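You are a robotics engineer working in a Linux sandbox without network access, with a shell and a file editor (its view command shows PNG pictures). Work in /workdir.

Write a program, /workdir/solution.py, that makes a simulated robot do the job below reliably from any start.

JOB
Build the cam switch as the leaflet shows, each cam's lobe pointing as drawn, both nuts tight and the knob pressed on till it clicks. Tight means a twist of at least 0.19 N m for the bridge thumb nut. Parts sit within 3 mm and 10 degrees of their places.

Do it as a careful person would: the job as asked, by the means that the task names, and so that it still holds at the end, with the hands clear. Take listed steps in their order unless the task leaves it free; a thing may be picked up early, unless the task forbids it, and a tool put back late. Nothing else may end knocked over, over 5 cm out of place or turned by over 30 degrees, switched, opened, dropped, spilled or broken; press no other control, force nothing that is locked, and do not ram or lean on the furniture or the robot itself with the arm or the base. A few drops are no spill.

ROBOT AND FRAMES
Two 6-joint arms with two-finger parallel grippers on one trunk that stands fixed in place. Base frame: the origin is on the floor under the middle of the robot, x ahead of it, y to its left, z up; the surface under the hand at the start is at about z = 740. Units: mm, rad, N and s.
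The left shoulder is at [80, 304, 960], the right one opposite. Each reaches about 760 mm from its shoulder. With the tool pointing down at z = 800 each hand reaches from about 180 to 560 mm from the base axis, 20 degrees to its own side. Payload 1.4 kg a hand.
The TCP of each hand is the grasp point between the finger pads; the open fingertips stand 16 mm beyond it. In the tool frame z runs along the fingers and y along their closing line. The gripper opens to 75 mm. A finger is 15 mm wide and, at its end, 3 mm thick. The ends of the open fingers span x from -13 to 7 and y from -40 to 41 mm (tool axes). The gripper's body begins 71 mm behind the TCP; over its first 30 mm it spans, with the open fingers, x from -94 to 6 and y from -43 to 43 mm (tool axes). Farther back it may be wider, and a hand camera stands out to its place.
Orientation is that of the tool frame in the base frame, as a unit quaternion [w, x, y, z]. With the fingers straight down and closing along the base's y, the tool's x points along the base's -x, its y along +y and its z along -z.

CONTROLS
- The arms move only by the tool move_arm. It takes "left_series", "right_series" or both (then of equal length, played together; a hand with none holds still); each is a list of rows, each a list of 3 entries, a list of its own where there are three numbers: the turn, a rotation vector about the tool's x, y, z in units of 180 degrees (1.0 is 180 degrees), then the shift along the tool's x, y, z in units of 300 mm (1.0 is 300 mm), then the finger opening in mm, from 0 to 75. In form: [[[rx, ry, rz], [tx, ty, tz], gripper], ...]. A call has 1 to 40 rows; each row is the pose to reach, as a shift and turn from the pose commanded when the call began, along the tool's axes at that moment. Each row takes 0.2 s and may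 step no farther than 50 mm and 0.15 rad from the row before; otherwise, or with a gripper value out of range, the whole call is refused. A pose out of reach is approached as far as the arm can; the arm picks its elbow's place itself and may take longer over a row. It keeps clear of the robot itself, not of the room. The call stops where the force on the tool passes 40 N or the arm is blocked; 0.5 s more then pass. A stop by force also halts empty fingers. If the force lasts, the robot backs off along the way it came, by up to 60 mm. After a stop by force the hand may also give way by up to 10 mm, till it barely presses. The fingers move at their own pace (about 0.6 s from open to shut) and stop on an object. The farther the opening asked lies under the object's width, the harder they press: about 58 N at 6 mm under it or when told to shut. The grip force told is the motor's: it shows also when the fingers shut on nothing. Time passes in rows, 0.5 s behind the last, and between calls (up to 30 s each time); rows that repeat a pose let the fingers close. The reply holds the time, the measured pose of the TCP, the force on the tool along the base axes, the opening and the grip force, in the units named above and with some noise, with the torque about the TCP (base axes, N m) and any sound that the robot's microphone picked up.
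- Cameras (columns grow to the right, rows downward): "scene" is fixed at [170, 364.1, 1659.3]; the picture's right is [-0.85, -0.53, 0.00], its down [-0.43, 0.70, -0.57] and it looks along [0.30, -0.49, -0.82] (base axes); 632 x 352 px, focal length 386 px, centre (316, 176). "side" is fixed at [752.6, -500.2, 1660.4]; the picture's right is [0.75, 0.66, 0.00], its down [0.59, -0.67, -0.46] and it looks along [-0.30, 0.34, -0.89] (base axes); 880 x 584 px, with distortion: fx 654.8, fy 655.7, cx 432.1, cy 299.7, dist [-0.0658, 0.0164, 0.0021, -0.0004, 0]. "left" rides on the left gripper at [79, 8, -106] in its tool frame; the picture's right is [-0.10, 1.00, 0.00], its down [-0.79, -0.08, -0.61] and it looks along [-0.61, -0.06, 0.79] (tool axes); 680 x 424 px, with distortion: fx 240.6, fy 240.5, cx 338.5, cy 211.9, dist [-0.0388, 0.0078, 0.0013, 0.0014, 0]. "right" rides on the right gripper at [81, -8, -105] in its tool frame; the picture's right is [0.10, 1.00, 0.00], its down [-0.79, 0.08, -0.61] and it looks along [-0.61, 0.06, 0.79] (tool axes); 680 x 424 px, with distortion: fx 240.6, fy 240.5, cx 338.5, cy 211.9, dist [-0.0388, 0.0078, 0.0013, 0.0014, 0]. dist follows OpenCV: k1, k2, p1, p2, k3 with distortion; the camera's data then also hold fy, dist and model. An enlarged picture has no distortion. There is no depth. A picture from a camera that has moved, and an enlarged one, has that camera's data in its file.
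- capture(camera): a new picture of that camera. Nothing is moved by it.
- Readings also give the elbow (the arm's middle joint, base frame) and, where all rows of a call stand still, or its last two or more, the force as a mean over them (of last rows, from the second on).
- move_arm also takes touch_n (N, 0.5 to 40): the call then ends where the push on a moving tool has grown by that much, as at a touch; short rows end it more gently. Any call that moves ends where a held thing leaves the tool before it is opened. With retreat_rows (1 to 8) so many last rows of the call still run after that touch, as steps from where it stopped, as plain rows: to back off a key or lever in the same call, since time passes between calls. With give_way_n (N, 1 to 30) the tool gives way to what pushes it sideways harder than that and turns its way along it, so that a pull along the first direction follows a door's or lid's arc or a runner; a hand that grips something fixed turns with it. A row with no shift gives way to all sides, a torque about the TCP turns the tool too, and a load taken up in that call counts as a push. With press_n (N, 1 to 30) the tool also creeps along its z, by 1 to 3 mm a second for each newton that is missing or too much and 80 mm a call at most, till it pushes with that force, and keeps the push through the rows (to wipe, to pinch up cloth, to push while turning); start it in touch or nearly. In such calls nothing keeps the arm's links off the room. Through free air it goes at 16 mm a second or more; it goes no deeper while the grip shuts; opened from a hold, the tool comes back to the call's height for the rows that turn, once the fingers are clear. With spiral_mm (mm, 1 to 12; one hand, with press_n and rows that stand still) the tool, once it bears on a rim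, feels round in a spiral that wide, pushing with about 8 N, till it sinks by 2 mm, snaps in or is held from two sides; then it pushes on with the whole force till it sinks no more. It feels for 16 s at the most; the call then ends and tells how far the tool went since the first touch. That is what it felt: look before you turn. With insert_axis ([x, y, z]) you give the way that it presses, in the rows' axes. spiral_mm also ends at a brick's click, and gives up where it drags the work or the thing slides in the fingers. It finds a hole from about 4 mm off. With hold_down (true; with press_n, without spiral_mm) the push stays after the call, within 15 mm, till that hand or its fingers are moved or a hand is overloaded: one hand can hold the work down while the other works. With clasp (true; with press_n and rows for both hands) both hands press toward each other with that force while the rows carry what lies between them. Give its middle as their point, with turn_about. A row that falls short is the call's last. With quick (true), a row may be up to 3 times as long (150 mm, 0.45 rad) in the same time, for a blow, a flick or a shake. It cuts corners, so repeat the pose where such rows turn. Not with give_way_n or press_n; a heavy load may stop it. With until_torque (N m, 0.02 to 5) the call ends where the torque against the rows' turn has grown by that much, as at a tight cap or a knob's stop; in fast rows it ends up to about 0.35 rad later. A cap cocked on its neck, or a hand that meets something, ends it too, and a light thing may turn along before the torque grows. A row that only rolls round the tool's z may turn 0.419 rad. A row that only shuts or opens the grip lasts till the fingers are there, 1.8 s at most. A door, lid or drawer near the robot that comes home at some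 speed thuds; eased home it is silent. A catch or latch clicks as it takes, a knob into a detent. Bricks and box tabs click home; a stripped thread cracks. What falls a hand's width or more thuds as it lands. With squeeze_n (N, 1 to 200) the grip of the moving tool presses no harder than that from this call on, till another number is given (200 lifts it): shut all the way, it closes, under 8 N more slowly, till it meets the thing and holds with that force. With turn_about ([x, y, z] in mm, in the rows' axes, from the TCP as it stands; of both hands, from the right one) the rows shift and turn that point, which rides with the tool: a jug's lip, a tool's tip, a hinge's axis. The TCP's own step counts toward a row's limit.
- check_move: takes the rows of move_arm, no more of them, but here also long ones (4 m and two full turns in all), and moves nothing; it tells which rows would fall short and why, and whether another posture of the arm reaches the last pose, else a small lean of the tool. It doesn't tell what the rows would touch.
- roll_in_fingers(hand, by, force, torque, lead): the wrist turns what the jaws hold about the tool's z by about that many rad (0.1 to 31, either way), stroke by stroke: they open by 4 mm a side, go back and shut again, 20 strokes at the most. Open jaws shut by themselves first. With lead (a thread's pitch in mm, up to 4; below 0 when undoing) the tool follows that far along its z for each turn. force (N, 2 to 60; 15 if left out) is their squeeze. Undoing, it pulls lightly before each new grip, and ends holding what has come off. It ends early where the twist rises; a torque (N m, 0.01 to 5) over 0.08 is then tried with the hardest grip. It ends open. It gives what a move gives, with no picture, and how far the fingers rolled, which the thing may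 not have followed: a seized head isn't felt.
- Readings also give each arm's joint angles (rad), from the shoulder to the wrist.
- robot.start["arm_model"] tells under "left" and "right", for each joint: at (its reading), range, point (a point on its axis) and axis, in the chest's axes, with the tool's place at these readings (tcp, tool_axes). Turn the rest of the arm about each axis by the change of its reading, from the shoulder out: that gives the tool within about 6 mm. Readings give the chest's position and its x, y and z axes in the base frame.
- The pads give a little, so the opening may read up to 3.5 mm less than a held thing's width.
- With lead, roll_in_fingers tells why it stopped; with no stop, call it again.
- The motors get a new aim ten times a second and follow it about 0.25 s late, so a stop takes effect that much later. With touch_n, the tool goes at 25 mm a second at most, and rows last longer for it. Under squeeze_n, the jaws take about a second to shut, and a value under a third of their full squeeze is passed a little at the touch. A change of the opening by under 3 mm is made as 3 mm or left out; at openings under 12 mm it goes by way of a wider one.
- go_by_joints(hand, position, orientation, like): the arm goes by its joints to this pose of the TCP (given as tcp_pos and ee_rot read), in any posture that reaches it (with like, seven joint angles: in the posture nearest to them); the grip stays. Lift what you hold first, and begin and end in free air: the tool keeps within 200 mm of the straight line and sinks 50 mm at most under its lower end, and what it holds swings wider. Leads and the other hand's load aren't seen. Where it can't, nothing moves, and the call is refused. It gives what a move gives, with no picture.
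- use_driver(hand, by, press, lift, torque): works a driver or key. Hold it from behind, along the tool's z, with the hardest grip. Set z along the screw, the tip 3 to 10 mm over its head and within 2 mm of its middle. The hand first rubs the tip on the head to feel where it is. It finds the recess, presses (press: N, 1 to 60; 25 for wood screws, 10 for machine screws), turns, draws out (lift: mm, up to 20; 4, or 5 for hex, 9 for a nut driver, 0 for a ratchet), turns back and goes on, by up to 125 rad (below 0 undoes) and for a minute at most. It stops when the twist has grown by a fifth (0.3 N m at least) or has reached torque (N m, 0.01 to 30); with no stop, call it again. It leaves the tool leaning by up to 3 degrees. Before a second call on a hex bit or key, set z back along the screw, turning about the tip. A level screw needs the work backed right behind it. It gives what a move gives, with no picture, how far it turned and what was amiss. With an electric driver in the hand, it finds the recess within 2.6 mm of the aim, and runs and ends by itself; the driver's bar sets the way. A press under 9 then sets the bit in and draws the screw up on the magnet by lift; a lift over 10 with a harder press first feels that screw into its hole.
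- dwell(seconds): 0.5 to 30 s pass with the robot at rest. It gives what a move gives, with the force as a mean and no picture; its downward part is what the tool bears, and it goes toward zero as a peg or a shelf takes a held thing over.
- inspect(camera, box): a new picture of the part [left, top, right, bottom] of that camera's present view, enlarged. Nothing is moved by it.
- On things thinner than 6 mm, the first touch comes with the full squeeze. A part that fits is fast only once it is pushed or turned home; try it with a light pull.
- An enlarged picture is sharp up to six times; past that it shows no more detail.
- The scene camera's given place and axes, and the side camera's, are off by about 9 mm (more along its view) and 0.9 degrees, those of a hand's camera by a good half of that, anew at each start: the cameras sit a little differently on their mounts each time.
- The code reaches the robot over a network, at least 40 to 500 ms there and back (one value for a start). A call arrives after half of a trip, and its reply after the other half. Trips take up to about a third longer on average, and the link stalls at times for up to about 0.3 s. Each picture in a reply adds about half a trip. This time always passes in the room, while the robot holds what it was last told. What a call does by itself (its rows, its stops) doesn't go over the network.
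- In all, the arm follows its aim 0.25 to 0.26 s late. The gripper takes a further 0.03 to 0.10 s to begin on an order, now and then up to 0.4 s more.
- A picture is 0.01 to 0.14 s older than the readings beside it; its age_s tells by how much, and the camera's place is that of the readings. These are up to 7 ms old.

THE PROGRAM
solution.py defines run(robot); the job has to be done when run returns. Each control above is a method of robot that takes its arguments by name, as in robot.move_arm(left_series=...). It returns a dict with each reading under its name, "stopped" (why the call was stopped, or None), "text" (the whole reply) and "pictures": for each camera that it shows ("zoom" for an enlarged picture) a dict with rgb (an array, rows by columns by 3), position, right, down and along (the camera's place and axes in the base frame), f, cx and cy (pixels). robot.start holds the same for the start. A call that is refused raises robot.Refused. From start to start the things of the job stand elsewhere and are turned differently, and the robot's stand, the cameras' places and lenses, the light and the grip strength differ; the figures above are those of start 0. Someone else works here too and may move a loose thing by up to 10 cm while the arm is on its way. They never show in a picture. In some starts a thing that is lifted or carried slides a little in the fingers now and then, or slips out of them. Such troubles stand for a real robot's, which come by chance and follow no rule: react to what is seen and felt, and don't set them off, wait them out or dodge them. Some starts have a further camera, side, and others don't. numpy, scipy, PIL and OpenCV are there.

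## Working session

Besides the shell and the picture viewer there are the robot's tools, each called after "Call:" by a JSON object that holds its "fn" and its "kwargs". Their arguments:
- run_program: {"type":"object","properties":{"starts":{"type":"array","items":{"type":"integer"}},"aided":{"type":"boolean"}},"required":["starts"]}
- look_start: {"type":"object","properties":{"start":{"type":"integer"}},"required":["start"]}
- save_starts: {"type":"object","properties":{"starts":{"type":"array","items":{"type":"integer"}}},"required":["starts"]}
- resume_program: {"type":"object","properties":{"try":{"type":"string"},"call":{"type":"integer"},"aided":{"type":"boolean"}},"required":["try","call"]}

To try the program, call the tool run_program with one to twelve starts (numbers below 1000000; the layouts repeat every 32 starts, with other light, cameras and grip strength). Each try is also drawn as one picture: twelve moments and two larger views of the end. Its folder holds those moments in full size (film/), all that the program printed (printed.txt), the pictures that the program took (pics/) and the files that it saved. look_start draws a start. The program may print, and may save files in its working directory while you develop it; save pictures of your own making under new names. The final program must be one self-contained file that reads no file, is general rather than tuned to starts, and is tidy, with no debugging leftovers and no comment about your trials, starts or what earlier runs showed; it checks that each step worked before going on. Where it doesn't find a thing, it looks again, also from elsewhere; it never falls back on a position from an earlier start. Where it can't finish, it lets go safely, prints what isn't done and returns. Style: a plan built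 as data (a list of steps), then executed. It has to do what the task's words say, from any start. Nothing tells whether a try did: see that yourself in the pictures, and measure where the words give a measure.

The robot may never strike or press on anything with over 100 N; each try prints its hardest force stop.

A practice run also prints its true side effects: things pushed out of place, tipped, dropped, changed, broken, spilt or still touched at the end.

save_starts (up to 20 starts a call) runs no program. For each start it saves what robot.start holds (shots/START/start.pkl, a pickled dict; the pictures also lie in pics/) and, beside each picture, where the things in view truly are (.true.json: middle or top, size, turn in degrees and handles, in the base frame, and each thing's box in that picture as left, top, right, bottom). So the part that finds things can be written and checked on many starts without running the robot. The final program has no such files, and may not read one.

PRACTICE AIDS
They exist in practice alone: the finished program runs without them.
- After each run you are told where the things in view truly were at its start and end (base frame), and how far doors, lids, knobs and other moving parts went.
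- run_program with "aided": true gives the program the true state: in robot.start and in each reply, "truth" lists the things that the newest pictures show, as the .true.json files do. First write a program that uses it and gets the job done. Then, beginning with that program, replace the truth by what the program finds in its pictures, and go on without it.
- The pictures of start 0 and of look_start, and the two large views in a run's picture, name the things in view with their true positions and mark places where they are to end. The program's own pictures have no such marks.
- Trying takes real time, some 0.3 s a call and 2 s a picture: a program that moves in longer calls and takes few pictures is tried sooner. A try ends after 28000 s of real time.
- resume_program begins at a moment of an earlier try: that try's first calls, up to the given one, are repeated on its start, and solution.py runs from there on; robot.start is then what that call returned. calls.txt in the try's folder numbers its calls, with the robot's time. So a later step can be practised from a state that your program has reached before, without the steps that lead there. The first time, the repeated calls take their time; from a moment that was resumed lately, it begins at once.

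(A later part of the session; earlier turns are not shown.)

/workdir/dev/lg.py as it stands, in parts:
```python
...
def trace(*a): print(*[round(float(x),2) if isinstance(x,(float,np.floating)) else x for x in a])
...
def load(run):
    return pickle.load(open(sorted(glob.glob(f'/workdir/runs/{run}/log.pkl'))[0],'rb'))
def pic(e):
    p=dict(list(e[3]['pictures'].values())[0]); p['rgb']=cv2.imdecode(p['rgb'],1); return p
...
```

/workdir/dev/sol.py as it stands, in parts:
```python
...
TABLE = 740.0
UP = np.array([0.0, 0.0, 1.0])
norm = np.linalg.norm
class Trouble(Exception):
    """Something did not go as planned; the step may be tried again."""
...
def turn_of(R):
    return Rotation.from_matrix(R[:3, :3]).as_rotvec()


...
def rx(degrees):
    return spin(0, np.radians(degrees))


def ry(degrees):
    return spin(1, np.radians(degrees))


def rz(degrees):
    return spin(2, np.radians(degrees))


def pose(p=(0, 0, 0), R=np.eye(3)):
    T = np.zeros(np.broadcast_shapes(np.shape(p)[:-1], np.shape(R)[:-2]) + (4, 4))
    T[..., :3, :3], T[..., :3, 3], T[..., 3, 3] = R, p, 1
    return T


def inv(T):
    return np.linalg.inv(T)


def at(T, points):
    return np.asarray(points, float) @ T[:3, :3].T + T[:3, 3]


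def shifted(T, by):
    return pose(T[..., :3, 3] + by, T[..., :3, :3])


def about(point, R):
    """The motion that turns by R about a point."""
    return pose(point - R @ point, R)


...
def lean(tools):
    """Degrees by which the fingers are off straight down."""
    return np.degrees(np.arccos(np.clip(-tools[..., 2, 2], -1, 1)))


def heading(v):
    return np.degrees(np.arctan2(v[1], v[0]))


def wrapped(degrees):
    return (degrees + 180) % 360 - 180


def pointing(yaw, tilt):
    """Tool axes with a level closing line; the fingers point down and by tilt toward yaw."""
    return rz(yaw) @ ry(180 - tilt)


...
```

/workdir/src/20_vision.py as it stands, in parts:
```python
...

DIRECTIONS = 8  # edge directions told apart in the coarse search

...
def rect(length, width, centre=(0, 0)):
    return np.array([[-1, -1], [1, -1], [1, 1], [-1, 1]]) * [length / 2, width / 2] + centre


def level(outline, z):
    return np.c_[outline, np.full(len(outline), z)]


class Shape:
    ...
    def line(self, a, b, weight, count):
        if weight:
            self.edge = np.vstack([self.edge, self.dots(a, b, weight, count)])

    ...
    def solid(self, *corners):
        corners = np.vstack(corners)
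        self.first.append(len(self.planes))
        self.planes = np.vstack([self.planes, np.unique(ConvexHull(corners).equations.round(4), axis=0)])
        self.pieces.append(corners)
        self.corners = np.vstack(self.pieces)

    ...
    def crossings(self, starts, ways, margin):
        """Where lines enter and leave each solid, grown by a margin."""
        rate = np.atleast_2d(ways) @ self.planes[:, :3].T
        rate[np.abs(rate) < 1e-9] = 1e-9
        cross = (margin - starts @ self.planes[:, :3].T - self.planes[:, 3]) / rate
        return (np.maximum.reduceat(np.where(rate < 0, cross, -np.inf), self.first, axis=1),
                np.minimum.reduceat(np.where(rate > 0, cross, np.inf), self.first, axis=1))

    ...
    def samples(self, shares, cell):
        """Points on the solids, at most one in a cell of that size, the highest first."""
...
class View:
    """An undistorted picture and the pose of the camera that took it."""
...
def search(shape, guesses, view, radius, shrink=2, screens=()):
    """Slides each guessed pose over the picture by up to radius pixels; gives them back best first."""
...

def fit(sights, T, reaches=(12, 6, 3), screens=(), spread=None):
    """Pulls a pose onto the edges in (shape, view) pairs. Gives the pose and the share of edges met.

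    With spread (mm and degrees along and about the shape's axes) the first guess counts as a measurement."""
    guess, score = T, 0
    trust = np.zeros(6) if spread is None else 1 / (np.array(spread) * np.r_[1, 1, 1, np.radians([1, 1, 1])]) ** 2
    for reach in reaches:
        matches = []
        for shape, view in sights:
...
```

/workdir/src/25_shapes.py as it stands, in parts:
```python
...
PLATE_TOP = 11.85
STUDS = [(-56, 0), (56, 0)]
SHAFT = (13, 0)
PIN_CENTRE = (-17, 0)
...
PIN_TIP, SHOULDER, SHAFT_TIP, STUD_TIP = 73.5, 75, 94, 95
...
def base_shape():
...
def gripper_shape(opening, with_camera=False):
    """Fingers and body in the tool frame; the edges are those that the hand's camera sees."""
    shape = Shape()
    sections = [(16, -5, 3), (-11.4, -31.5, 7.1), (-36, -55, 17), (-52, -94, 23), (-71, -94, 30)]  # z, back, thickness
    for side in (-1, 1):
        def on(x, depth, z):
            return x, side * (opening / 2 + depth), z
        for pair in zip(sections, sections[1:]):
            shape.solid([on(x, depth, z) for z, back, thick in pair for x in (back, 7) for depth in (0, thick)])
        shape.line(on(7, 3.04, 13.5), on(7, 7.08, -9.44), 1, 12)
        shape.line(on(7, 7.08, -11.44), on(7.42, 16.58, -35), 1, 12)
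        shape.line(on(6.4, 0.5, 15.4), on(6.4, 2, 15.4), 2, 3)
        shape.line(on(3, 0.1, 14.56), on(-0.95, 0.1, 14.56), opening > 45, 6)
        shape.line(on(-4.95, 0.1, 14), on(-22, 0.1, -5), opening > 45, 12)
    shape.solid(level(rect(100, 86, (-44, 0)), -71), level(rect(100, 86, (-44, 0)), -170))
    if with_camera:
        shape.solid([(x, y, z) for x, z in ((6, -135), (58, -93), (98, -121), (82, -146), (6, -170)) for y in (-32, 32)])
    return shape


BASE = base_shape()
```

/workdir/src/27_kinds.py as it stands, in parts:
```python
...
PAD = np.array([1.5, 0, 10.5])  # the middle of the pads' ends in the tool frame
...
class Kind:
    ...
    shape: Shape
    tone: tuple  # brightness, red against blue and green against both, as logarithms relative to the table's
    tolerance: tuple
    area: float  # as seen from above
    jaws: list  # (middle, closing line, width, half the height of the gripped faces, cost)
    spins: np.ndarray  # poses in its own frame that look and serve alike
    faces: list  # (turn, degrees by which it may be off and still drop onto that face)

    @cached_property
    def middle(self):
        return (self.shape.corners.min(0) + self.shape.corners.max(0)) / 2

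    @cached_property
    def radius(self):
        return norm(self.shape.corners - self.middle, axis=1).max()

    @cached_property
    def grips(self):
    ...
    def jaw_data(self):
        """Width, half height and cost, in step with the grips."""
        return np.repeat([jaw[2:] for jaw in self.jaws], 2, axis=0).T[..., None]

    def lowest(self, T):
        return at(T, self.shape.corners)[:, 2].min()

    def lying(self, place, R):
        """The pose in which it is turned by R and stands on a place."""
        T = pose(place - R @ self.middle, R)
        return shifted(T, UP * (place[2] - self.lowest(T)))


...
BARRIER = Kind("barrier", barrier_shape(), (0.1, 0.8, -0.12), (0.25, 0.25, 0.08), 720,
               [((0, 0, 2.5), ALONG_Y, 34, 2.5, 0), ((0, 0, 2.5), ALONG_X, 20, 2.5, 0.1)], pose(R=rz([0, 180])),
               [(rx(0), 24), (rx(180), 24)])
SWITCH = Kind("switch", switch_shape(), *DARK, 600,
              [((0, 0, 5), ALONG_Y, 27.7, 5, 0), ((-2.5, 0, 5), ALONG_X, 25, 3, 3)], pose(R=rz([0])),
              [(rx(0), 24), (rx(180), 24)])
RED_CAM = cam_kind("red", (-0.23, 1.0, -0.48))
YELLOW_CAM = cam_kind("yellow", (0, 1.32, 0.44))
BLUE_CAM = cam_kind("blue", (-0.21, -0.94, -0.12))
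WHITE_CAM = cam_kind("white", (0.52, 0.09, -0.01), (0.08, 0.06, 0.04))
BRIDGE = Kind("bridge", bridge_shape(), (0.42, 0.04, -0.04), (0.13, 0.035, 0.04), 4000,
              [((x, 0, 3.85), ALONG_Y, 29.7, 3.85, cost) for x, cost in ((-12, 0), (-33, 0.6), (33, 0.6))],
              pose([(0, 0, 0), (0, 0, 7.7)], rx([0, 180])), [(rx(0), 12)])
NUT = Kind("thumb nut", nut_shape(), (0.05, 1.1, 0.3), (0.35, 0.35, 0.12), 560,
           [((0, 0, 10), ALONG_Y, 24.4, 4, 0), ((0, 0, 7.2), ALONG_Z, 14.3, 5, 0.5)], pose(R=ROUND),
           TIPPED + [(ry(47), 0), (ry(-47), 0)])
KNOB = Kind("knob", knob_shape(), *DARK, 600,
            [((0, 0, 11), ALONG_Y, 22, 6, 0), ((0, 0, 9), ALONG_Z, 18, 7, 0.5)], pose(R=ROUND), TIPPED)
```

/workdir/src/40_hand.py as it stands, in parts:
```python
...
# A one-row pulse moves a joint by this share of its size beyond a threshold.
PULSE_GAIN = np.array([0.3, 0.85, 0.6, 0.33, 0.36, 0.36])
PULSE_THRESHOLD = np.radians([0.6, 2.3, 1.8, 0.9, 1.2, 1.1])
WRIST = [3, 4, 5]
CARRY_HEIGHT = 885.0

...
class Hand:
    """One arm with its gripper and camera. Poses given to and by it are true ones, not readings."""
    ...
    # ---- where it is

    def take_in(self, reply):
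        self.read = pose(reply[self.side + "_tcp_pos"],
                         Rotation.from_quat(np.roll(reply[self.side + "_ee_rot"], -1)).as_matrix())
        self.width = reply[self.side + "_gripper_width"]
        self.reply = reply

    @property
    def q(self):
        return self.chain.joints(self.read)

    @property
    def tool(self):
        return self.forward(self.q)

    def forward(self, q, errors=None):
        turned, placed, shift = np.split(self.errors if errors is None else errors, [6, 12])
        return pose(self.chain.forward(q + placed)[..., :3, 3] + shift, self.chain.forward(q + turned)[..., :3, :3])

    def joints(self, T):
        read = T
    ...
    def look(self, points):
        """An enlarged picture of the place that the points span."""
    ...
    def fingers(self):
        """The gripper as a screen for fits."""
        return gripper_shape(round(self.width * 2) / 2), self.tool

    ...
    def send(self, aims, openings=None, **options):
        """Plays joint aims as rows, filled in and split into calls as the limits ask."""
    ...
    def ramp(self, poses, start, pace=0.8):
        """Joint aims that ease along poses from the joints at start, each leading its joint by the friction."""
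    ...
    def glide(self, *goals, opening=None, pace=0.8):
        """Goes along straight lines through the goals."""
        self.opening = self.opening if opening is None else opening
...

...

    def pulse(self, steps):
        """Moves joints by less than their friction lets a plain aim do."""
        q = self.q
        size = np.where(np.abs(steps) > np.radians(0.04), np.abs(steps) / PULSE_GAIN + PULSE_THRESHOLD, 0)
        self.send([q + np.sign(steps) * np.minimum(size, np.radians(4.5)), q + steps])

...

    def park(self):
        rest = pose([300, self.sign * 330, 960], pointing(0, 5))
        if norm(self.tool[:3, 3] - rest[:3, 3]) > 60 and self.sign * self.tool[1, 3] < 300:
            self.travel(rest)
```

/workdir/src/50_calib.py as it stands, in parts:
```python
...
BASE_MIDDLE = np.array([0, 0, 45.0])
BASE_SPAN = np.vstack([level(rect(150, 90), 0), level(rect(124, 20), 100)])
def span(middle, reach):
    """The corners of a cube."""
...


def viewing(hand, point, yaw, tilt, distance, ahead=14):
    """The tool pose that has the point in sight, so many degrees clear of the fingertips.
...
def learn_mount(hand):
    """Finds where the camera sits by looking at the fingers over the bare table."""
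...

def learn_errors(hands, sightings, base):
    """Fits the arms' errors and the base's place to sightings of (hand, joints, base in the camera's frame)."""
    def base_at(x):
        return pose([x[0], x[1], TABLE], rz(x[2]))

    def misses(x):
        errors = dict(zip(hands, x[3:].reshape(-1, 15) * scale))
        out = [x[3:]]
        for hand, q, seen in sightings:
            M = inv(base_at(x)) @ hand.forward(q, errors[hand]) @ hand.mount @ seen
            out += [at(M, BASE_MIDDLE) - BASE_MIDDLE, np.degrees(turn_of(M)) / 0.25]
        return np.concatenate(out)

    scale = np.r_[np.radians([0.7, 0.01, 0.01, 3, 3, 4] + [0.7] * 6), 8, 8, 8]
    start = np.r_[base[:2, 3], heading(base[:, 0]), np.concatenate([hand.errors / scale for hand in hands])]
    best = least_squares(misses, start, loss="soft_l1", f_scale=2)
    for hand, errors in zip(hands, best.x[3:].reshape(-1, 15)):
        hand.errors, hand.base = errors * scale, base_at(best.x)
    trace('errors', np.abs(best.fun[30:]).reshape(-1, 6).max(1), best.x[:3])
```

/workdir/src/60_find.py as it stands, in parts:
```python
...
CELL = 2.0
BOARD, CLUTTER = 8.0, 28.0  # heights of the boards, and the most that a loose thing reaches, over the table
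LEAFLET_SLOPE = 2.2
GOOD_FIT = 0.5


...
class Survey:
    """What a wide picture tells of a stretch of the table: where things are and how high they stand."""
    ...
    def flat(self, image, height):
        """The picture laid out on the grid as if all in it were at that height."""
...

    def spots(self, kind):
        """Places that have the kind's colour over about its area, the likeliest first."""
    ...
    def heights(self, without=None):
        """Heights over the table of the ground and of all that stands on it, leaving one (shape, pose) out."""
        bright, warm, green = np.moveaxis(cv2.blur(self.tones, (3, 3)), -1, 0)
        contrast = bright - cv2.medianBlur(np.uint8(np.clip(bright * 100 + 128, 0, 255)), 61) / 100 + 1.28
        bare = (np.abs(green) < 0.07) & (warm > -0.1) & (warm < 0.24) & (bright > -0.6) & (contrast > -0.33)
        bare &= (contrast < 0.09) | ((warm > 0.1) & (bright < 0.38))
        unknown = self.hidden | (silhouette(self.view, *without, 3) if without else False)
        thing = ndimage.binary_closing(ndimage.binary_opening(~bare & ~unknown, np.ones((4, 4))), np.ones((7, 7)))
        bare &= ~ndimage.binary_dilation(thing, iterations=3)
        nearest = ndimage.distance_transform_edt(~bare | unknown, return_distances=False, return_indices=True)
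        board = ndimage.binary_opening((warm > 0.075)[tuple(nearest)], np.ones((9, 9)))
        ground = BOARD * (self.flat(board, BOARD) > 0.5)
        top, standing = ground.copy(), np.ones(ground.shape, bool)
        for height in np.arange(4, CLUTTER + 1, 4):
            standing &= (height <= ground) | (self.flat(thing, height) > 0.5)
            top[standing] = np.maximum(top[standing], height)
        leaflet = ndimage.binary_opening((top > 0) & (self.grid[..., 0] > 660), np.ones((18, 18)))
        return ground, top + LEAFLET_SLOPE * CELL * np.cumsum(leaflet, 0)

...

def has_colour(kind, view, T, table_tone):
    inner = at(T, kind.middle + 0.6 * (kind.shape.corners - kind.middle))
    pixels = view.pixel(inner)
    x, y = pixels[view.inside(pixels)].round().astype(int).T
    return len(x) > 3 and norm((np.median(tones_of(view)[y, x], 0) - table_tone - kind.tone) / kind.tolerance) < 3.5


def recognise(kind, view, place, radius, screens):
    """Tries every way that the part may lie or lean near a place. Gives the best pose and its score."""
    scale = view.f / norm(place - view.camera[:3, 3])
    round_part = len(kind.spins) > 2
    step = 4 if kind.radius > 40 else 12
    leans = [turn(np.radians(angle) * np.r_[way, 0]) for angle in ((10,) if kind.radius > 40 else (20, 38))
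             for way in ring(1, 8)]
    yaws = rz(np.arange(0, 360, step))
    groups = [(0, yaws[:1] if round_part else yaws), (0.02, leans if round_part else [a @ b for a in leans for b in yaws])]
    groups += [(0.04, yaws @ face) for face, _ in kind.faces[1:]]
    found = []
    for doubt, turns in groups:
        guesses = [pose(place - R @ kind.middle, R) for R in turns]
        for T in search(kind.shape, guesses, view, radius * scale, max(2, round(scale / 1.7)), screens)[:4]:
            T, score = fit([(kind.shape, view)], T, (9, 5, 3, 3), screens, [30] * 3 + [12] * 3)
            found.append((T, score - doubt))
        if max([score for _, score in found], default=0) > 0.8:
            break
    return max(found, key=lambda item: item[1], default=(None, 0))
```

View /workdir/v/m.png

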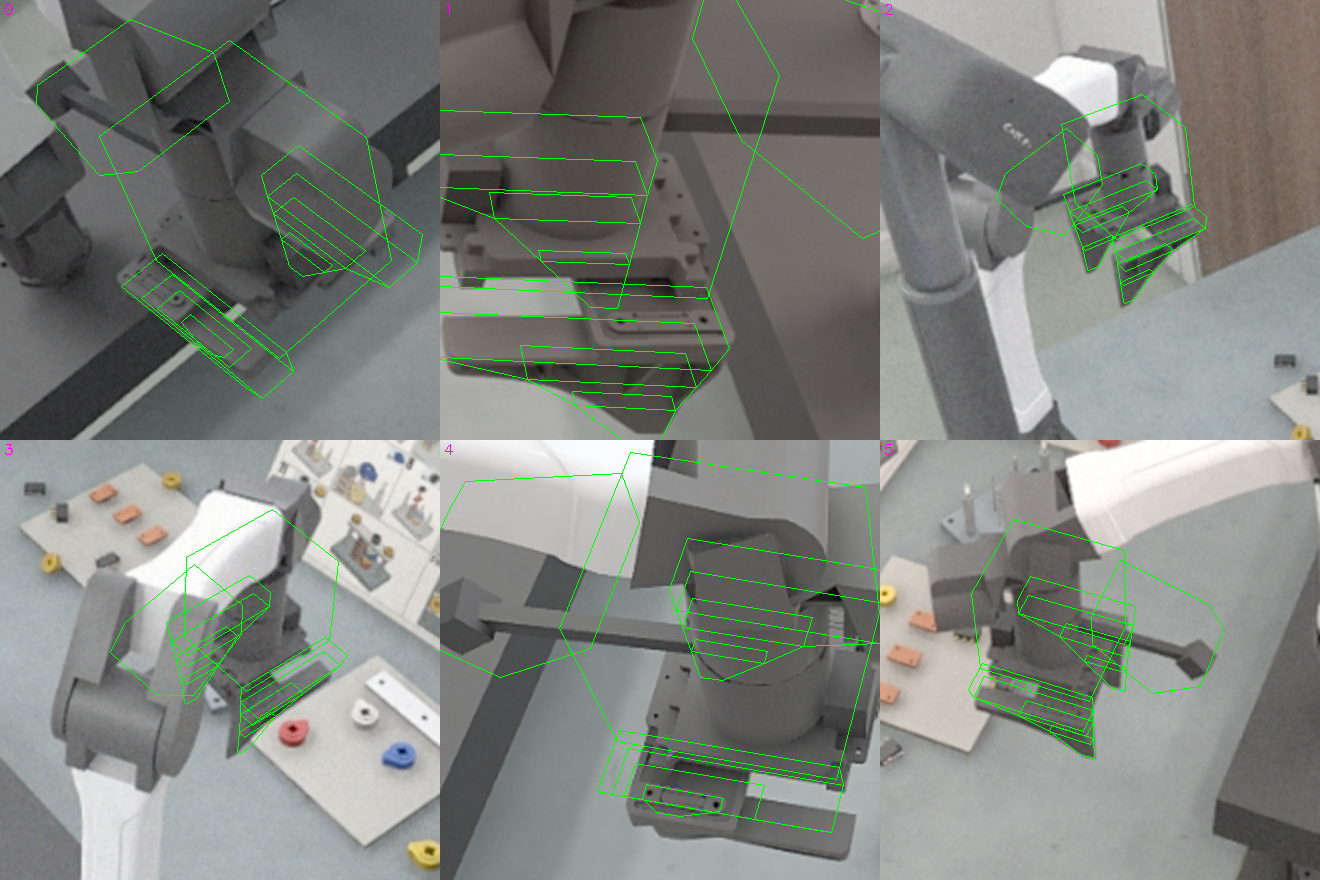

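```bash
cd /workdir; cat > dev/ed.py <<'E'
def sub(f,a,b):
    f='/workdir/src/'+f if not f.startswith('/') else f
    s=open(f).read(); assert s.count(a)==1,(f,a,s.count(a)); open(f,'w').write(s.replace(a,b))
def cut(f,a,b,new):
    "replace from the start of a up to (not including) b"
    f='/workdir/src/'+f if not f.startswith('/') else f
    s=open(f).read(); assert s.count(a)==1,(f,a,s.count(a)); i=s.index(a); j=len(s) if b is None else s.index(b,i+1); open(f,'w').write(s[:i]+new+s[j:])
E
PYTHONPATH=dev python3 - <<'E'
from ed import *
sub('25_shapes.py',"((6, -135), (58, -93), (98, -121), (82, -146), (6, -170)) for y in (-32, 32)","((6, -106), (72, -98), (98, -114), (90, -136), (6, -136)) for y in (-22, 22)")
cut('40_hand.py','    def pulse(self, steps):','    def park(self):','''    def steps_to(self, goal, point):
        """Shoulder and wrist steps that bring a point of the tool and its heading to the goal's.

        Also gives how far each of these steps moves the point."""
        q, here = self.q, self.tool
        moves = np.array([np.r_[at(T, point) - at(here, point), turn_of(T @ inv(here))[2]]
                          for T in [*self.forward(q + np.eye(6)[FINE] * 1e-3), goal]])
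        steps, shifts = np.zeros(6), np.zeros((6, 3))
        steps[FINE] = np.linalg.solve(moves[:4].T, moves[4]) * 1e-3
        shifts[FINE] = moves[:4, :3] * steps[FINE, None] * 1e3
        return steps, shifts

    def line_up(self, goal, point, tolerance, reach=12):
        """Nudges the wrist till the shoulder alone would bring the tool to the goal.

        Reach is how far the work extends from the point. Says whether it was lined up already."""
        for count in range(6):
            steps, shifts = self.steps_to(goal, point)
            miss = norm(shifts[WRIST].sum(0)) + reach * abs(steps[5])
            trace('  lineup', count, miss, np.degrees(steps[FINE]), shifts[1, 2])
            if miss < tolerance:
                break
            steps[:3] = 0
            due = np.abs(steps) * [0, 0, 0, 250, 170, 45 + reach] > tolerance / 4
            size = np.minimum(np.abs(steps) / PULSE_GAIN + PULSE_THRESHOLD, np.radians(4.5))
            q = self.q
            self.send([q + due * np.sign(steps) * size, q + due * steps])
        return count == 0

    def sink(self, goal, point, beyond=0.0):
        """Lowers the tool to the goal's height, or beyond it, by the shoulder alone."""
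        q, (steps, shifts) = self.q, self.steps_to(goal, point)
        steps[WRIST] = 0
        steps *= 1 + beyond / max(-shifts[1, 2], 0.1)
        return self.send(self.ramp([self.forward(q + steps)], q))

    def set_opening(self, opening, **options):
        self.send([self.q] * 2, [self.opening, opening], **options)

''')
cut('40_hand.py','PULSE_GAIN =','CARRY_HEIGHT','''PULSE_GAIN = np.array([1, 1, 1, 0.33, 0.36, 0.36])
PULSE_THRESHOLD = np.radians([0, 0, 0, 0.9, 1.2, 1.1])
WRIST, FINE = [3, 4, 5], [1, 3, 4, 5]
''')
sub('50_calib.py','''def learn_errors(''','''def find_base(hand):
    """Tries every turn and place of the base in a wide picture. Gives the picture and the pose."""
    for y, yaw in ((0, -25), (120, -5), (-120, -40), (0, 0)):
        middle = np.array([510, hand.sign * y, TABLE])
        hand.travel(viewing(hand, middle + 30 * UP, hand.sign * yaw, 12, 400, 18))
        view = hand.look(middle + np.vstack([level(rect(230, 560), z) for z in (0, 100)]))
        guesses = [pose(middle + [0, aside, 0], R) for aside in range(-180, 181, 90) for R in rz(np.arange(0, 360, 8))]
        screens = [hand.fingers()]
        fits = [fit([(BASE, view)], T, (8, 4, 3, 3), screens) for T in search(BASE, guesses, view, 70, 1, screens)[:10]]
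        T, score = max(fits, key=lambda found: found[1])
        T, score = max([(T, score), fit([(BASE, view)], T @ pose(R=rz(180)), (3, 3), screens)], key=lambda found: found[1])
        trace('find base', hand.side, T[:3, 3], heading(T[:3, 0]), [round(f[1], 2) for f in fits], score)
        if score > GOOD_FIT:
            return view, T
    raise Trouble(f"the {hand.side} camera does not find the base")


def calibrate(hands):
    """Looks at the base from several sides with each hand and learns how far the readings are off."""
    sightings = []
    for hand in hands:
        learn_mount(hand)
        view, base = find_base(hand)
        sightings.append((hand, hand.q, inv(view.camera) @ base))
        learn_errors(hands, sightings, base)
        outward = heading(hand.base[:3, 3] - hand.chain.foot)
        for yaw, tilt, distance in ((-35, 10, 290), (0, 25, 270), (35, 10, 290), (0, 0, 270)):
            stand = viewing(hand, at(hand.base, BASE_MIDDLE), outward + yaw, tilt, distance)
            if hand.slack(stand) > 0.05:
                hand.travel(stand)
                view = hand.look(at(hand.base, BASE_SPAN * 1.15))
                base, score = track(BASE, [view], hand.base, 20, [hand.fingers()])
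                trace('base view', score)
                if score > 0.4:
                    sightings.append((hand, hand.q, inv(view.camera) @ base))
                    learn_errors(hands, sightings, hand.base)
        hand.park()


def learn_errors(''')
sub('20_vision.py','''def fit(sights''','''def track(shape, views, T, radius, screens, turns=(np.eye(3),), spread=None):
    """Finds a thing again within so many mm of a pose, or of that pose turned about its origin."""
    pixels = radius * views[0].f / norm(T[:3, 3] - views[0].camera[:3, 3])
    guesses = search(shape, [T @ pose(R=R) for R in turns], views[0], pixels, 3, screens)[:3]
    fits = [fit([(shape, view) for view in views], guess, (12, 6, 3, 3), screens, spread) for guess in [T, *guesses]]
    return max(fits, key=lambda found: found[1])


def fit(sights''')
sub('60_find.py','GOOD_FIT = 0.5\n','')
sub('20_vision.py','DIRECTIONS = 8 ','GOOD_FIT = 0.5\nDIRECTIONS = 8 ')
cut('60_find.py','        leaflet = ndimage','def has_colour','''        leaflet = ndimage.binary_closing((top > ground) & (self.grid[..., 0] > 660), np.ones((5, 5)))
        leaflet = ndimage.binary_opening(ndimage.binary_fill_holes(leaflet), np.ones((18, 18)))
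        return ground, top + LEAFLET_SLOPE * CELL * np.cumsum(np.maximum.accumulate(leaflet, 0), 0)

    def cells(self, points):
        index = ((points[..., :2] - self.origin) / CELL).round().astype(int)
        return tuple(np.moveaxis(np.clip(index, 0, np.array(self.grid.shape[:2]) - 1), -1, 0))

    def surroundings(self, kind, T):
        """Heights round a part, as a function of the offset from its foot."""
        ground, top = self.heights((kind.shape, T))
        eye, middle = self.view.camera[:3, 3], at(T, kind.middle)
        corners = at(T, kind.shape.corners)
        low = corners[corners[:, 2] < corners[:, 2].min() + 1]
        for support in (0, BOARD):
            place = eye + (middle - eye) * (TABLE + support - eye[2]) / (kind.lowest(T) - eye[2])
            if ground[self.cells(place + (low - middle) * 0.8)].mean() < 0.4 * BOARD:
                break
        top = ndimage.maximum_filter(top, 3) - support
        return lambda offsets: top[self.cells(place + offsets)]


def bare_table(offsets):
    return np.zeros(offsets.shape[:-1])


''')
E
cat > src/70_grips.py <<'E'
# ---------------------------------------------------------------- choosing grips
# Every choice has a cost that stands for its risk; what cannot be done costs inf.

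REST_SPOTS = [(345, y, TABLE) for y in (-170, 0, 170)]
REST_COST = 2.0
HOVER = 14.0
MOST_LEAN = 52
TIP_CORNERS = np.array([(7, 0, 16), (-5, 0, 16)]) - PAD
WOBBLES = np.array([about(PAD, R) for R in (rx(0), rx(8), rx(-8), rz(10), rz(-10))])
WOBBLE_COSTS = np.array([0, 0.7, 0.7, 0.7, 0.7])


@cache
def gripper_points(opening):
    return gripper_shape(opening, True).samples(5, 5)


@cache
def assembly(count):
    """The base with the parts of the first so many steps on it."""
    shape = base_shape()
    for step in PLAN[:count]:
        for corners in step.kind.shape.pieces:
            shape.solid(at(step.seat, corners))
    return shape


@cache
def skyline(count):
    return assembly(count).samples(9, np.array([2.5, 2.5, 1e3]))


def reach_cost(hand, tools):
    cost = np.full(tools.shape[:-2], np.inf)
    upright = lean(tools) < MOST_LEAN
    slack = hand.slack(tools[upright])
    cost[upright] = np.where(slack > 0.02, np.maximum(0, 0.6 - 3 * slack), np.inf)
    return cost


def rise(tools, opening, floor):
    """How far tools have to rise to clear a floor; what lies farther from the tips keeps more distance."""
    local = gripper_points(round(opening))
    points = local @ tools[:, :3, :3].transpose(0, 2, 1) + tools[:, None, :3, 3]
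    return (floor(points) - points[..., 2] + 0.06 * (16 - local[:, 2])).max(1, initial=-np.inf)


def floor_round(hand, foot, surroundings):
    def floor(points):
        x, y, _ = np.moveaxis(np.abs(at(inv(hand.base), points)), -1, 0)
        base = TABLE + np.select([(x < 68) & (y < 28), (x < 75) & (y < 45)], [104, 16], -50)
        return np.maximum(foot[2] + surroundings(points - foot), base)
    return floor


def upward(tools):
    """The steepest way out of a grip: square to the closing line."""
    way = UP - tools[..., 2, 1, None] * tools[..., :3, 1]
    return way / np.maximum(norm(way, axis=-1, keepdims=True), 1e-6)


def grasps(hand, kind, T, tools, later, surroundings):
    """Rates tool poses, indexed [..., jaw, roll], for taking a part at pose T.

    Gives their costs, the poses raised clear of the floor, and the openings to come with."""
    floor = floor_round(hand, kind.foot(T), surroundings)
    width, half, cost = (np.broadcast_to(data, tools.shape[:-2]).copy() for data in kind.jaw_data)
    cost += later + reach_cost(hand, tools) + np.maximum(0, lean(tools) - 25) / 50 + 1.5 * tools[..., 2, 1] ** 2
    cost[cost > np.sort(cost, axis=None)[:1200][-1]] = np.inf
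    tools, openings = tools.copy(), width + 16
    for size in np.unique(width[np.isfinite(cost)]):
        some = np.isfinite(cost) & (width == size)
        way = upward(tools[some])
        shut, tight, roomy, wide = (rise(tools[some], size + 2 * gap, floor) / way[:, 2] for gap in (0, 4.5, 8, 12))
        lift = np.maximum(np.maximum(shut, tight) + 1, 0)
        overlap = half[some] - lift - (TIP_CORNERS @ tools[some][:, :3, :3].transpose(0, 2, 1) @ way[..., None]).min((1, 2))
        cost[some] += np.where(overlap > 2.5, 0.15 * np.maximum(0, 7 - overlap), np.inf)
        cost[some] += 0.6 * (roomy > lift) + 0.2 * (wide > lift) + 0.05 * np.maximum(0, lift - 4)
        openings[some] -= 7 * (roomy > lift)
        tools[some] = shifted(tools[some], way * (lift - np.clip(6.5 - overlap, 0, 2.5))[:, None])
    return cost, tools, openings


@cache
def rests_of(kind):
    """The poses in which a part may be set down on the table, and by how much it may lean there."""
    rests = [(kind.lying(np.array(spot, float), yaw @ face), play) for spot in REST_SPOTS
             for yaw in rz(np.arange(0, 360, 30)) for face, play in kind.faces if play]
    return tuple(np.array(column) for column in zip(*rests))


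@cache
def rest_costs(hand, kind):
    return np.array([grasps(hand, kind, T, T @ kind.grips, 0, bare_table)[0] for T in rests_of(kind)[0]])


def seatings(hand, number, grips, width):
    """Rates grips for seating a step's part. Gives costs and the heights to let go at, by spin and grip."""
    step, count = PLAN[number], number
    tools = step.seat @ step.kind.spins[:, None] @ grips
    cost = reach_cost(hand, hand.base @ tools) + reach_cost(hand, hand.base @ shifted(tools, UP * (step.travel + 2 * HOVER)))
    cost += np.maximum(0, lean(tools) - 20) / 25
    for angle in step.turns:
        cost += reach_cost(hand, hand.base @ about(step.seat[:3, 3], rz(angle)) @ tools)
    cost[cost > np.sort(cost, axis=None)[:400][-1]] = np.inf
    some, drop = np.isfinite(cost), np.zeros(cost.shape)
    for opening in (width + 2.5, width + 13):
        shape, low = gripper_shape(round(opening * 2) / 2, True), []
        for T in inv(tools[some]):
            enter, leave = shape.crossings(at(T, skyline(count)), T[:3, 2], 0.8)
            low.append(-np.min(enter, where=enter < leave, initial=np.inf))
        around = rise(tools[some], opening, lambda p: np.where((np.abs(p[..., :2]) < [85, 55]).all(-1), PLATE_TOP, CLUTTER))
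        drop[some] = np.max([drop[some], low, around], axis=0)
    return np.where(drop <= step.most_drop, cost + drop / 20, np.inf), drop


class Route:
    """The cost that is left once a hand has a step's part in some grip, with rests on the table if need be."""

    def __init__(self, hands, number):
        self.number, self.kind = number, PLAN[number].kind
        kind, plays = self.kind, rests_of(self.kind)[1][:, None, None]
        seated = {hand: np.array([seatings(hand, number, grips, width)[0].min(0)
                                  for grips, (width,) in zip(kind.grips, kind.jaw_data[0])]) for hand in hands}
        release = {hand: np.min([np.where(abs(tip) <= plays, np.roll(rest_costs(hand, kind), tip // 6, -1) + abs(tip) / 40, np.inf)
                                 for tip in range(-24, 25, 6)], axis=0) for hand in hands}
        self.left = seated
        for _ in range(3):
            self.from_rest = REST_COST + np.min([(rest_costs(hand, kind) + self.left[hand]).min((1, 2)) for hand in hands], axis=0)
            self.left = {hand: np.minimum(seated[hand], (release[hand] + self.from_rest[:, None, None]).min(0)) for hand in hands}

    def grasp(self, hand, T, surroundings, near=None):
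        """The best way to take the part at pose T, as (cost, tool pose, opening); near is a tool pose to keep to."""
        tools = (T @ self.kind.spins)[:, None, None, None] @ self.kind.grips @ WOBBLES[:, None, None]
        later = self.left[hand] + WOBBLE_COSTS[:, None, None]
        if near is not None:
            later = later + 0.5 * np.arccos(np.clip(((tools[..., :3, :3] * near[:3, :3]).sum((-1, -2)) - 1) / 2, -1, 1))
        cost, tools, openings = grasps(hand, self.kind, T, tools, later, surroundings)
        best = np.unravel_index(cost.argmin(), cost.shape)
        return cost[best], tools[best], openings[best]

    def seating(self, hand):
        """The best way to seat the held part, as (cost, spin, height over the seat to let go at)."""
        cost, drop = seatings(hand, self.number, hand.grip[None], hand.width + 2)
        return cost.min(), self.kind.spins[cost.argmin()], drop.flat[cost.argmin()]

    def resting(self, hand, taken):
        """The best way to set the held part down, as (cost, tool pose, pose it will lie in), off the taken spots."""
        kind, options = self.kind, [(np.inf, None, None)]
        spun = kind.spins @ hand.grip
        grip = spun[np.argmax(np.abs(spun[:, 1, 1]))] if kind.round else hand.grip
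        for rest, play, later in zip(*rests_of(kind), self.from_rest):
            if np.isfinite(later) and all(norm(kind.foot(rest) - spot) > 30 for spot in taken):
                tools = rest @ grip @ pose(PAD) @ pose(R=ry(np.arange(-play, play + 1, 6))) @ pose(-PAD)
                parts = tools @ inv(grip)
                tips = np.degrees(np.arccos(np.clip((parts @ inv(rest))[:, 2, 2], -1, 1)))
                tools = shifted(tools, np.outer([TABLE - kind.lowest(T) for T in parts], UP))
                fall = np.maximum(rise(tools, hand.width + 12, floor_round(hand, kind.foot(rest), bare_table)), 0)
                cost = later + reach_cost(hand, tools) + tips / 40 + np.maximum(0, lean(tools) - 25) / 50
                cost += np.where(fall < 8, np.maximum(fall - 3, 0) / 5, np.inf)
                options.append((cost.min(), shifted(tools, np.outer(fall, UP))[cost.argmin()], rest))
        return min(options, key=lambda option: option[0])
E
PYTHONPATH=dev python3 - <<'E'
from ed import *
sub('27_kinds.py','''    def lying(self''','''    def foot(self, T):
        return np.r_[at(T, self.middle)[:2], self.lowest(T)]

    def lying(self''')
sub('27_kinds.py','''    @cached_property
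    def radius(''','''    @property
    def round(self):
        return len(self.spins) > 2

    @cached_property
    def radius(''')
sub('60_find.py','    round_part = len(kind.spins) > 2\n','')
s=open('src/60_find.py').read().replace('round_part','kind.round'); open('src/60_find.py','w').write(s)
sub('70_grips.py','    step, count = PLAN[number], number\n','    step = PLAN[number]\n')
sub('70_grips.py','skyline(count)), T','skyline(number)), T')
E
cat > src/90_plan.py <<'E'
# ---------------------------------------------------------------- the plan

@dataclass(frozen=True, eq=False)
class Step:
    kind: Kind
    seat: np.ndarray  # the part's pose on the finished base
    tip: float  # the height of the posts that it goes over
    finish: object  # what is done once it is on them
    turns: tuple = ()  # degrees that the hand has to be able to turn it by

    @property
    def travel(self):
        return self.tip - self.seat[2, 3]

    @property
    def most_drop(self):
        return min(self.travel - 6, 40) if self.finish is Builder.slide_home else 0.5


def leaflet():
    """The steps as the leaflet shows them. The lobes' headings count from the base's x."""
    steps = []
    for row, (cam, lobe) in enumerate([(RED_CAM, 90), (YELLOW_CAM, -90), (BLUE_CAM, 0), (WHITE_CAM, -90)]):
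        height = PLATE_TOP + row * (5 + 10.15)
        steps += [Step(BARRIER, pose([*PIN_CENTRE, height]), PIN_TIP, Builder.slide_home),
                  Step(SWITCH, pose([*PIN_CENTRE, height + 5]), PIN_TIP, Builder.slide_home),
                  Step(cam, pose([*SHAFT, PLATE_TOP + row * 14.93], rz(lobe)), SHAFT_TIP, Builder.slide_home)]
    steps.append(Step(BRIDGE, pose([0, 0, SHOULDER]), STUD_TIP, Builder.slide_home))
    steps += [Step(NUT, pose([*stud, SHOULDER + 7.7]), STUD_TIP, Builder.screw_home, (-30, -60)) for stud in STUDS]
    steps.append(Step(KNOB, pose([*SHAFT, SHOULDER + 8.7]), SHAFT_TIP, Builder.press_home))
    return steps


PLAN = leaflet()


def run(robot):
    Builder(robot).build()
E
cat > src/80_build.py <<'E'
# ---------------------------------------------------------------- building

TRIES = 12  # for each step, rests on the table included
LEANS = [rx(0), *rx([-12, 12]), *ry([-24, -12, 12, 24]), *rz([-12, 12])]


class Builder:
    def __init__(self, robot):
        self.robot = robot
        self.hands = [Hand(robot, side) for side in ("left", "right")]
        self.number = 0  # of the step in hand
        self.route = None
        self.hint = None  # where the part was set down

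    @property
    def step(self):
        return PLAN[self.number]

    @property
    def kind(self):
        return self.step.kind

    def build(self):
        try:
            calibrate(self.hands)
            while self.number < len(PLAN):
                self.do_step()
                self.number += 1
        except Trouble as trouble:
            print(f"Stopped: {trouble}. Not done:", ", ".join(step.kind.name for step in PLAN[self.number:]))
        for hand in self.hands:
            hand.park()

    def do_step(self):
        self.route, self.hint = Route(self.hands, self.number), None
        for _ in range(TRIES):
            try:
                hand = next((hand for hand in self.hands if hand.grip is not None), None) or self.fetch()
                cost, spin, drop = self.route.seating(hand)
                detour, tool, rest = self.route.resting(hand, [])
                trace('route', self.number, hand.side, cost, drop, detour)
                if cost <= detour and np.isfinite(cost):
                    hand.grip = spin @ hand.grip
                    self.thread(hand)
                    return self.step.finish(self, hand, drop)
                self.set_down(hand, tool, rest)
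            except Trouble as trouble:
                print(f"Step {self.number + 1}, {self.kind.name}: {trouble}")
                for hand in self.hands:
                    if hand.width < 8 or hand.opening > 0:
                        hand.grip = None
        raise Trouble(f"the {self.kind.name} could not be fitted")

    def use(self, hand):
        """Gets the other arm out of the way."""
        for other in self.hands:
            if other is not hand:
                other.park()
        return hand

    # ---- seeing

    def screens(self, hand):
        return [hand.fingers(), (assembly(self.number), hand.base)]

    def sightings(self):
        """Yields (hand, pose, surroundings) for parts of the step's kind, looking from more and more places."""
        kind, (left, right) = self.kind, self.hands
        hint, self.hint = self.hint, None
        if hint is not None:
            yield None, hint, bare_table
        side = 1 if kind in (BARRIER, SWITCH, NUT) else -1
        for aside, back, tilt in product((255, 0, -255, 450, -450), (0,), (22,)):
            y = left.base[1, 3] + side * aside
            hand = self.use(left if y > 0 else right)
            R = pointing(0, tilt)
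            hand.travel(pose([290 - back, y, 1070] - R @ hand.mount[:3, 3], R), 75)
            survey = Survey(hand.look(level(rect(340, 520, (520, y)), TABLE)), self.screens(hand), y)
            for place in survey.spots(kind)[:6]:
                view = hand.look(span(place, kind.radius + 12))
                T, score = recognise(kind, view, place, 6 + kind.radius / 2, self.screens(hand))
                trace('spot', kind.name, place, score, score > 0 and has_colour(kind, view, T, survey.table_tone))
                if score > GOOD_FIT and has_colour(kind, view, T, survey.table_tone):
                    yield hand, T, survey.surroundings(kind, T)

    def spot_again(self, hand, T, radius):
        """Measures a loose part from near by."""
        kind, middle = self.kind, at(T, self.kind.middle)
        view = hand.look(span(middle, 0.8 * kind.radius + radius))
        found, score = track(kind.shape, [view], T, radius, self.screens(hand), rz([0, -8, 8]))
        if score < 0.6:
            found, score = max([(found, score), recognise(kind, view, middle, radius, self.screens(hand))], key=lambda f: f[1])
        trace('again', score, at(found, kind.middle) - middle, np.degrees(turn_of(found @ inv(T))))
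        if score < GOOD_FIT:
            raise Trouble("it is no longer where it was seen")
        return found

    def see_grip(self, hand, view=None):
        """Measures how the part sits in the fingers."""
        kind = self.kind
        if hand.width < 8:
            raise Trouble("the hand is empty")
        view = view or hand.look(at(hand.tool @ inv(hand.grip), kind.middle + 1.5 * (kind.shape.corners - kind.middle)))
        guess = hand.tool @ inv(hand.grip)
        T, score = fit([(kind.shape, view)], guess, (6, 3, 3), self.screens(hand))
        if score < 0.7:
            T, score = max([(T, score), track(kind.shape, [view], guess, 10, self.screens(hand), LEANS)], key=lambda f: f[1])
        trace(' grip', score, hand.width, (inv(guess) @ T)[:3, 3], np.degrees(turn_of(inv(guess) @ T)))
        if score < 0.35:
            raise Trouble("it cannot be made out in the hand")
        hand.grip = inv(T) @ hand.tool

    def see_base(self, hand, wide=False):
        """Measures the base, and the held part over it, in the same picture."""
        step, views = self.step, []
        if wide:
            views.append(hand.look(at(hand.base, BASE_SPAN)))
        near = np.vstack([span(np.r_[step.seat[:2, 3], step.tip - 8], 20), at(step.seat, self.kind.shape.corners) + UP * step.travel])
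        screens, points = [hand.fingers()], at(hand.base, near)
        if hand.grip is not None:
            screens.append((self.kind.shape, hand.tool @ inv(hand.grip)))
            points = np.vstack([points, at(screens[1][1], self.kind.shape.corners)])
        views.append(hand.look(points))
        shape = assembly(self.number)
        if wide:
            T, score = track(shape, views, hand.base, 15, screens)
        else:
            T, score = track(shape, views, hand.base, 4, screens, spread=[3] * 3 + [0.1] * 3)
        trace(' base', score, at(T, near[0]) - at(hand.base, near[0]), np.degrees(turn_of(inv(hand.base) @ T)))
        if score < 0.3:
            raise Trouble("the base cannot be made out")
        hand.base = T
        if hand.grip is not None:
            self.see_grip(hand, views[-1])

    def held(self, hand):
        """The held part's pose relative to its seat, in the base's axes."""
        M = inv(hand.base) @ hand.tool @ inv(hand.grip)
        return pose(M[:3, 3] - self.step.seat[:3, 3], M[:3, :3] @ self.step.seat[:3, :3].T)

    def over_seat(self, hand, height):
        """The tool's pose with the held part that high over its seat."""
        return hand.base @ shifted(self.step.seat, UP * height) @ hand.grip

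    # ---- handling

    def fetch(self):
        """Finds a part and takes it; gives the hand that holds it."""
        for seer, T, surroundings in self.sightings():
            options = [(hand, *self.route.grasp(hand, T, surroundings)) for hand in self.hands]
            hand, cost, tool, opening = min(options, key=lambda option: option[1] + 0.2 * (option[0] is not seer))
            trace('fetch', self.kind.name, hand.side, [round(o[1], 2) for o in options], T[:3, 3], lean(T @ pose(R=rx(180))), lean(tool), opening)
            if np.isfinite(cost):
                self.take(self.use(hand), T, surroundings, tool, opening)
                return hand
        raise Trouble("no such part is found within reach")

    def take(self, hand, T, surroundings, tool, opening):
        hand.travel(shifted(tool, upward(tool) * 38), min(75, opening + 14))
        T = self.spot_again(hand, T, 22)
        cost, tool, opening = self.route.grasp(hand, T, surroundings, hand.tool)
        if not np.isfinite(cost):
            raise Trouble("there is no room to take it")
        way, grip = upward(tool), inv(T) @ tool
        hand.glide(shifted(tool, way * 30), shifted(tool, way * 6), opening=opening)
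        for _ in range(3):
            T = self.spot_again(hand, T, 6)
            tool = self.same_grip(hand, T, grip)
            if hand.line_up(tool, PAD, 1.5):
                break
        for _ in range(3):
            if at(hand.tool, PAD)[2] > at(tool, PAD)[2] + 1:
                hand.sink(tool, PAD)
            trace('sunk', at(hand.tool, PAD) - at(tool, PAD))
        hand.set_opening(0)
        hand.grip = inv(T) @ hand.tool
        hand.grip[:3, 3] -= hand.grip[:3, 1] * (hand.grip[:3, 1] @ (hand.grip[:3, 3] - grip[:3, 3]))
        trace('closed', hand.width, hand.reply[hand.side + '_grasp_force'])
        if hand.width < 8:
            hand.set_opening(opening)
        hand.glide(shifted(hand.tool, way * 40))
        if hand.opening > 0:
            raise Trouble("the fingers missed it")
        self.see_grip(hand)

    def same_grip(self, hand, T, grip):
        tools = T @ self.kind.spins @ grip
        return tools[np.argmax((tools[:, :3, :3] * hand.tool[:3, :3]).sum((1, 2)))]

    def let_go(self, hand, height):
        hand.set_opening(min(75, hand.width + 12))
        hand.grip = None
        hand.glide(shifted(hand.tool, UP * height))

    def set_down(self, hand, tool, rest):
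        if tool is None:
            raise Trouble("there is no way to set it down")
        hand.travel(shifted(tool, UP * 12))
        hand.glide(shifted(tool, UP * -6))
        trace('down', hand.tool[:3, 3] - tool[:3, 3])
        self.let_go(hand, 35)
        self.hint = rest

    def thread(self, hand):
        """Gets the held part started on its posts."""
        step, reach = self.step, 0.6 * self.kind.radius
        hand.travel(self.over_seat(hand, step.travel + HOVER))
        for _ in range(5):
            self.see_base(hand, wide=True)
            hand.glide(self.over_seat(hand, step.travel + 5))
            for _ in range(5):
                self.see_base(hand)
                entry, point = self.over_seat(hand, step.travel - 0.7), inv(hand.grip)[:3, 3]
                gap = self.held(hand)[2, 3] - step.travel
                trace('gap', gap, self.held(hand)[:2, 3], np.degrees(turn_of(self.held(hand))))
                if hand.line_up(entry, point, 0.45, reach):
                    break
            hand.sink(entry, point, 8)
            self.see_base(hand)
            trace('entered', self.held(hand)[:3, 3] - UP * step.travel, np.degrees(turn_of(self.held(hand))))
            if self.held(hand)[2, 3] < step.travel - 3 and norm(self.held(hand)[:2, 3]) < 3:
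                return
            hand.glide(shifted(hand.tool, UP * HOVER))
        raise Trouble("it does not go over its posts")

    def slide_home(self, hand, drop):
        """Guides the part down its posts as far as the hand can follow, lets go and checks its seat."""
        for _ in range(12):
            height = self.held(hand)[2, 3]
            trace('slide', self.held(hand)[:3, 3], np.degrees(turn_of(self.held(hand))))
            if height < drop + 2:
                break
            hand.glide(self.over_seat(hand, max(height - 14, drop)))
            if self.held(hand)[2, 3] > height - 1.5:
                self.see_base(hand)
        self.let_go(hand, self.step.travel + HOVER - self.held(hand)[2, 3])
        self.see_base(hand, wide=True)
        seat = hand.base @ self.step.seat
        view = hand.look(span(at(seat, self.kind.middle), self.kind.radius))
        T, score = fit([(self.kind.shape, view)], seat, (12, 6, 3, 3), self.screens(hand))
        trace('SEATED', self.number, score, (inv(seat) @ T)[:3, 3], np.degrees(turn_of(inv(seat) @ T)))

    def screw_home(self, hand, drop):
        raise NotImplementedError

    def press_home(self, hand, drop):
        raise NotImplementedError
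E
dev/build.sh; cd dev; cat > e2.py <<'E'
from lg import *
import time
class R0:
    def __init__(s,st): s.start=st
for n in map(int,sys.argv[1:]):
    st,L=load(f'016_start{n}'); tr=[e[2]['truth'] for e in L if e[1]=='note' and 'truth' in e[2]][0]
    b=[t for t in tr if t['name']=='cam switch base'][0]
    for i,e in enumerate(L):
        if e[1]=='inspect' and e[0]=='basefind':
            nt=L[i+1][2]; view=View(pic(e),nt['cam']); t0=time.time(); middle=np.array([510,0,TABLE]); screens=[(gripper_shape(nt['width']),nt['tool'])]
            guesses = [pose(middle + [0, aside, 0], R) for aside in range(-180, 181, 90) for R in rz(np.arange(0, 360, 8))]
            fits = [fit([(BASE, view)], T, (8, 4, 3, 3), screens) for T in search(BASE, guesses, view, 70, 1, screens)[:10]]
            T,s=max(fits,key=lambda f:f[1]); s2=fit([(BASE, view)], T @ pose(R=rz(180)), (3, 3), screens)[1]
            print(n,(T[:2,3]-b['centre'][:2]).round(),round(wrapped(heading(T[:3,0])-b['yaw'])),np.array([f[1] for f in fits]),round(s2,2),round(time.time()-t0,1))
E
python3 e2.py 1 2 5 7 8 12 13 15 18 19
```

```text
Traceback (most recent call last):
  File "/workdir/dev/e2.py", line 10, in <module>
    nt=L[i+1][2]; view=View(pic(e),nt['cam']); t0=time.time(); middle=np.array([510,0,TABLE]); screens=[(gripper_shape(nt['width']),nt['tool'])]
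                                                                                                                       ~~^^^^^^^^^
KeyError: 'width'
```

```bash
cd /workdir/dev; sed -i "s/screens=\[(gripper_shape(nt\['width'\]),nt\['tool'\])\]/screens=[]/" e2.py; python3 e2.py 1 2 5 7 8 12 13 15 18 19
```

```text
1 [14. -0.] 178 [0.51 0.54 0.45 0.45 0.41 0.47 0.43 0.39 0.35 0.35] 0.65 3.6
1 [-19. -19.] 0 [0.78 0.54 0.44 0.55 0.42 0.36 0.53 0.43 0.43 0.43] 0.51 3.4
2 [-10.   7.] 1 [0.8  0.53 0.47 0.46 0.43 0.46 0.48 0.35 0.41 0.43] 0.53 3.2
2 [  9. -16.] 2 [0.61 0.44 0.45 0.5  0.38 0.38 0.38 0.41 0.43 0.36] 0.46 3.6
5 [10. -9.] -4 [0.79 0.49 0.35 0.44 0.53 0.43 0.41 0.36 0.36 0.42] 0.62 3.6
5 [ 3. -1.] -1 [0.48 0.67 0.47 0.61 0.44 0.47 0.44 0.47 0.42 0.41] 0.53 3.3
7 [  7. -16.] -179 [0.58 0.59 0.44 0.47 0.37 0.37 0.41 0.39 0.34 0.42] 0.75 3.1
7 [13. 10.] -1 [0.78 0.77 0.55 0.49 0.58 0.52 0.49 0.44 0.45 0.43] 0.59 4.0
8 [-2. 13.] -3 [0.82 0.57 0.56 0.48 0.44 0.48 0.39 0.34 0.38 0.42] 0.56 3.5
8 [ 6. 12.] 0 [0.77 0.48 0.48 0.44 0.48 0.5  0.43 0.45 0.46 0.39] 0.61 3.3
12 [-12.  -1.] 1 [0.56 0.78 0.46 0.46 0.37 0.39 0.45 0.4  0.3  0.38] 0.54 3.5
12 [ 0. -4.] 0 [0.77 0.48 0.5  0.45 0.39 0.43 0.42 0.44 0.4  0.42] 0.61 3.4
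13 [-8. 15.] -1 [0.54 0.45 0.72 0.4  0.36 0.42 0.35 0.25 0.31 0.28] 0.49 3.5
13 [ -3. -10.] 0 [0.69 0.55 0.37 0.41 0.41 0.47 0.36 0.35 0.39 0.4 ] 0.55 2.5
15 [ -2. -10.] -3 [0.76 0.51 0.49 0.63 0.35 0.44 0.45 0.42 0.36 0.47] 0.63 2.5
15 [ 6. 12.] -1 [0.76 0.49 0.49 0.44 0.49 0.38 0.41 0.59 0.37 0.39] 0.61 2.3
18 [-4. -5.] -1 [0.6  0.74 0.49 0.38 0.42 0.48 0.42 0.45 0.4  0.33] 0.6 2.5
18 [ -3. -12.] 6 [0.72 0.51 0.37 0.41 0.49 0.47 0.36 0.4  0.37 0.37] 0.49 2.7
19 [12.  0.] 2 [0.57 0.76 0.48 0.49 0.4  0.46 0.38 0.4  0.41 0.55] 0.56 3.5
19 [16. 36.] 0 [0.56 0.49 0.6  0.44 0.48 0.34 0.37 0.35 0.41 0.39] 0.48 4.0
```

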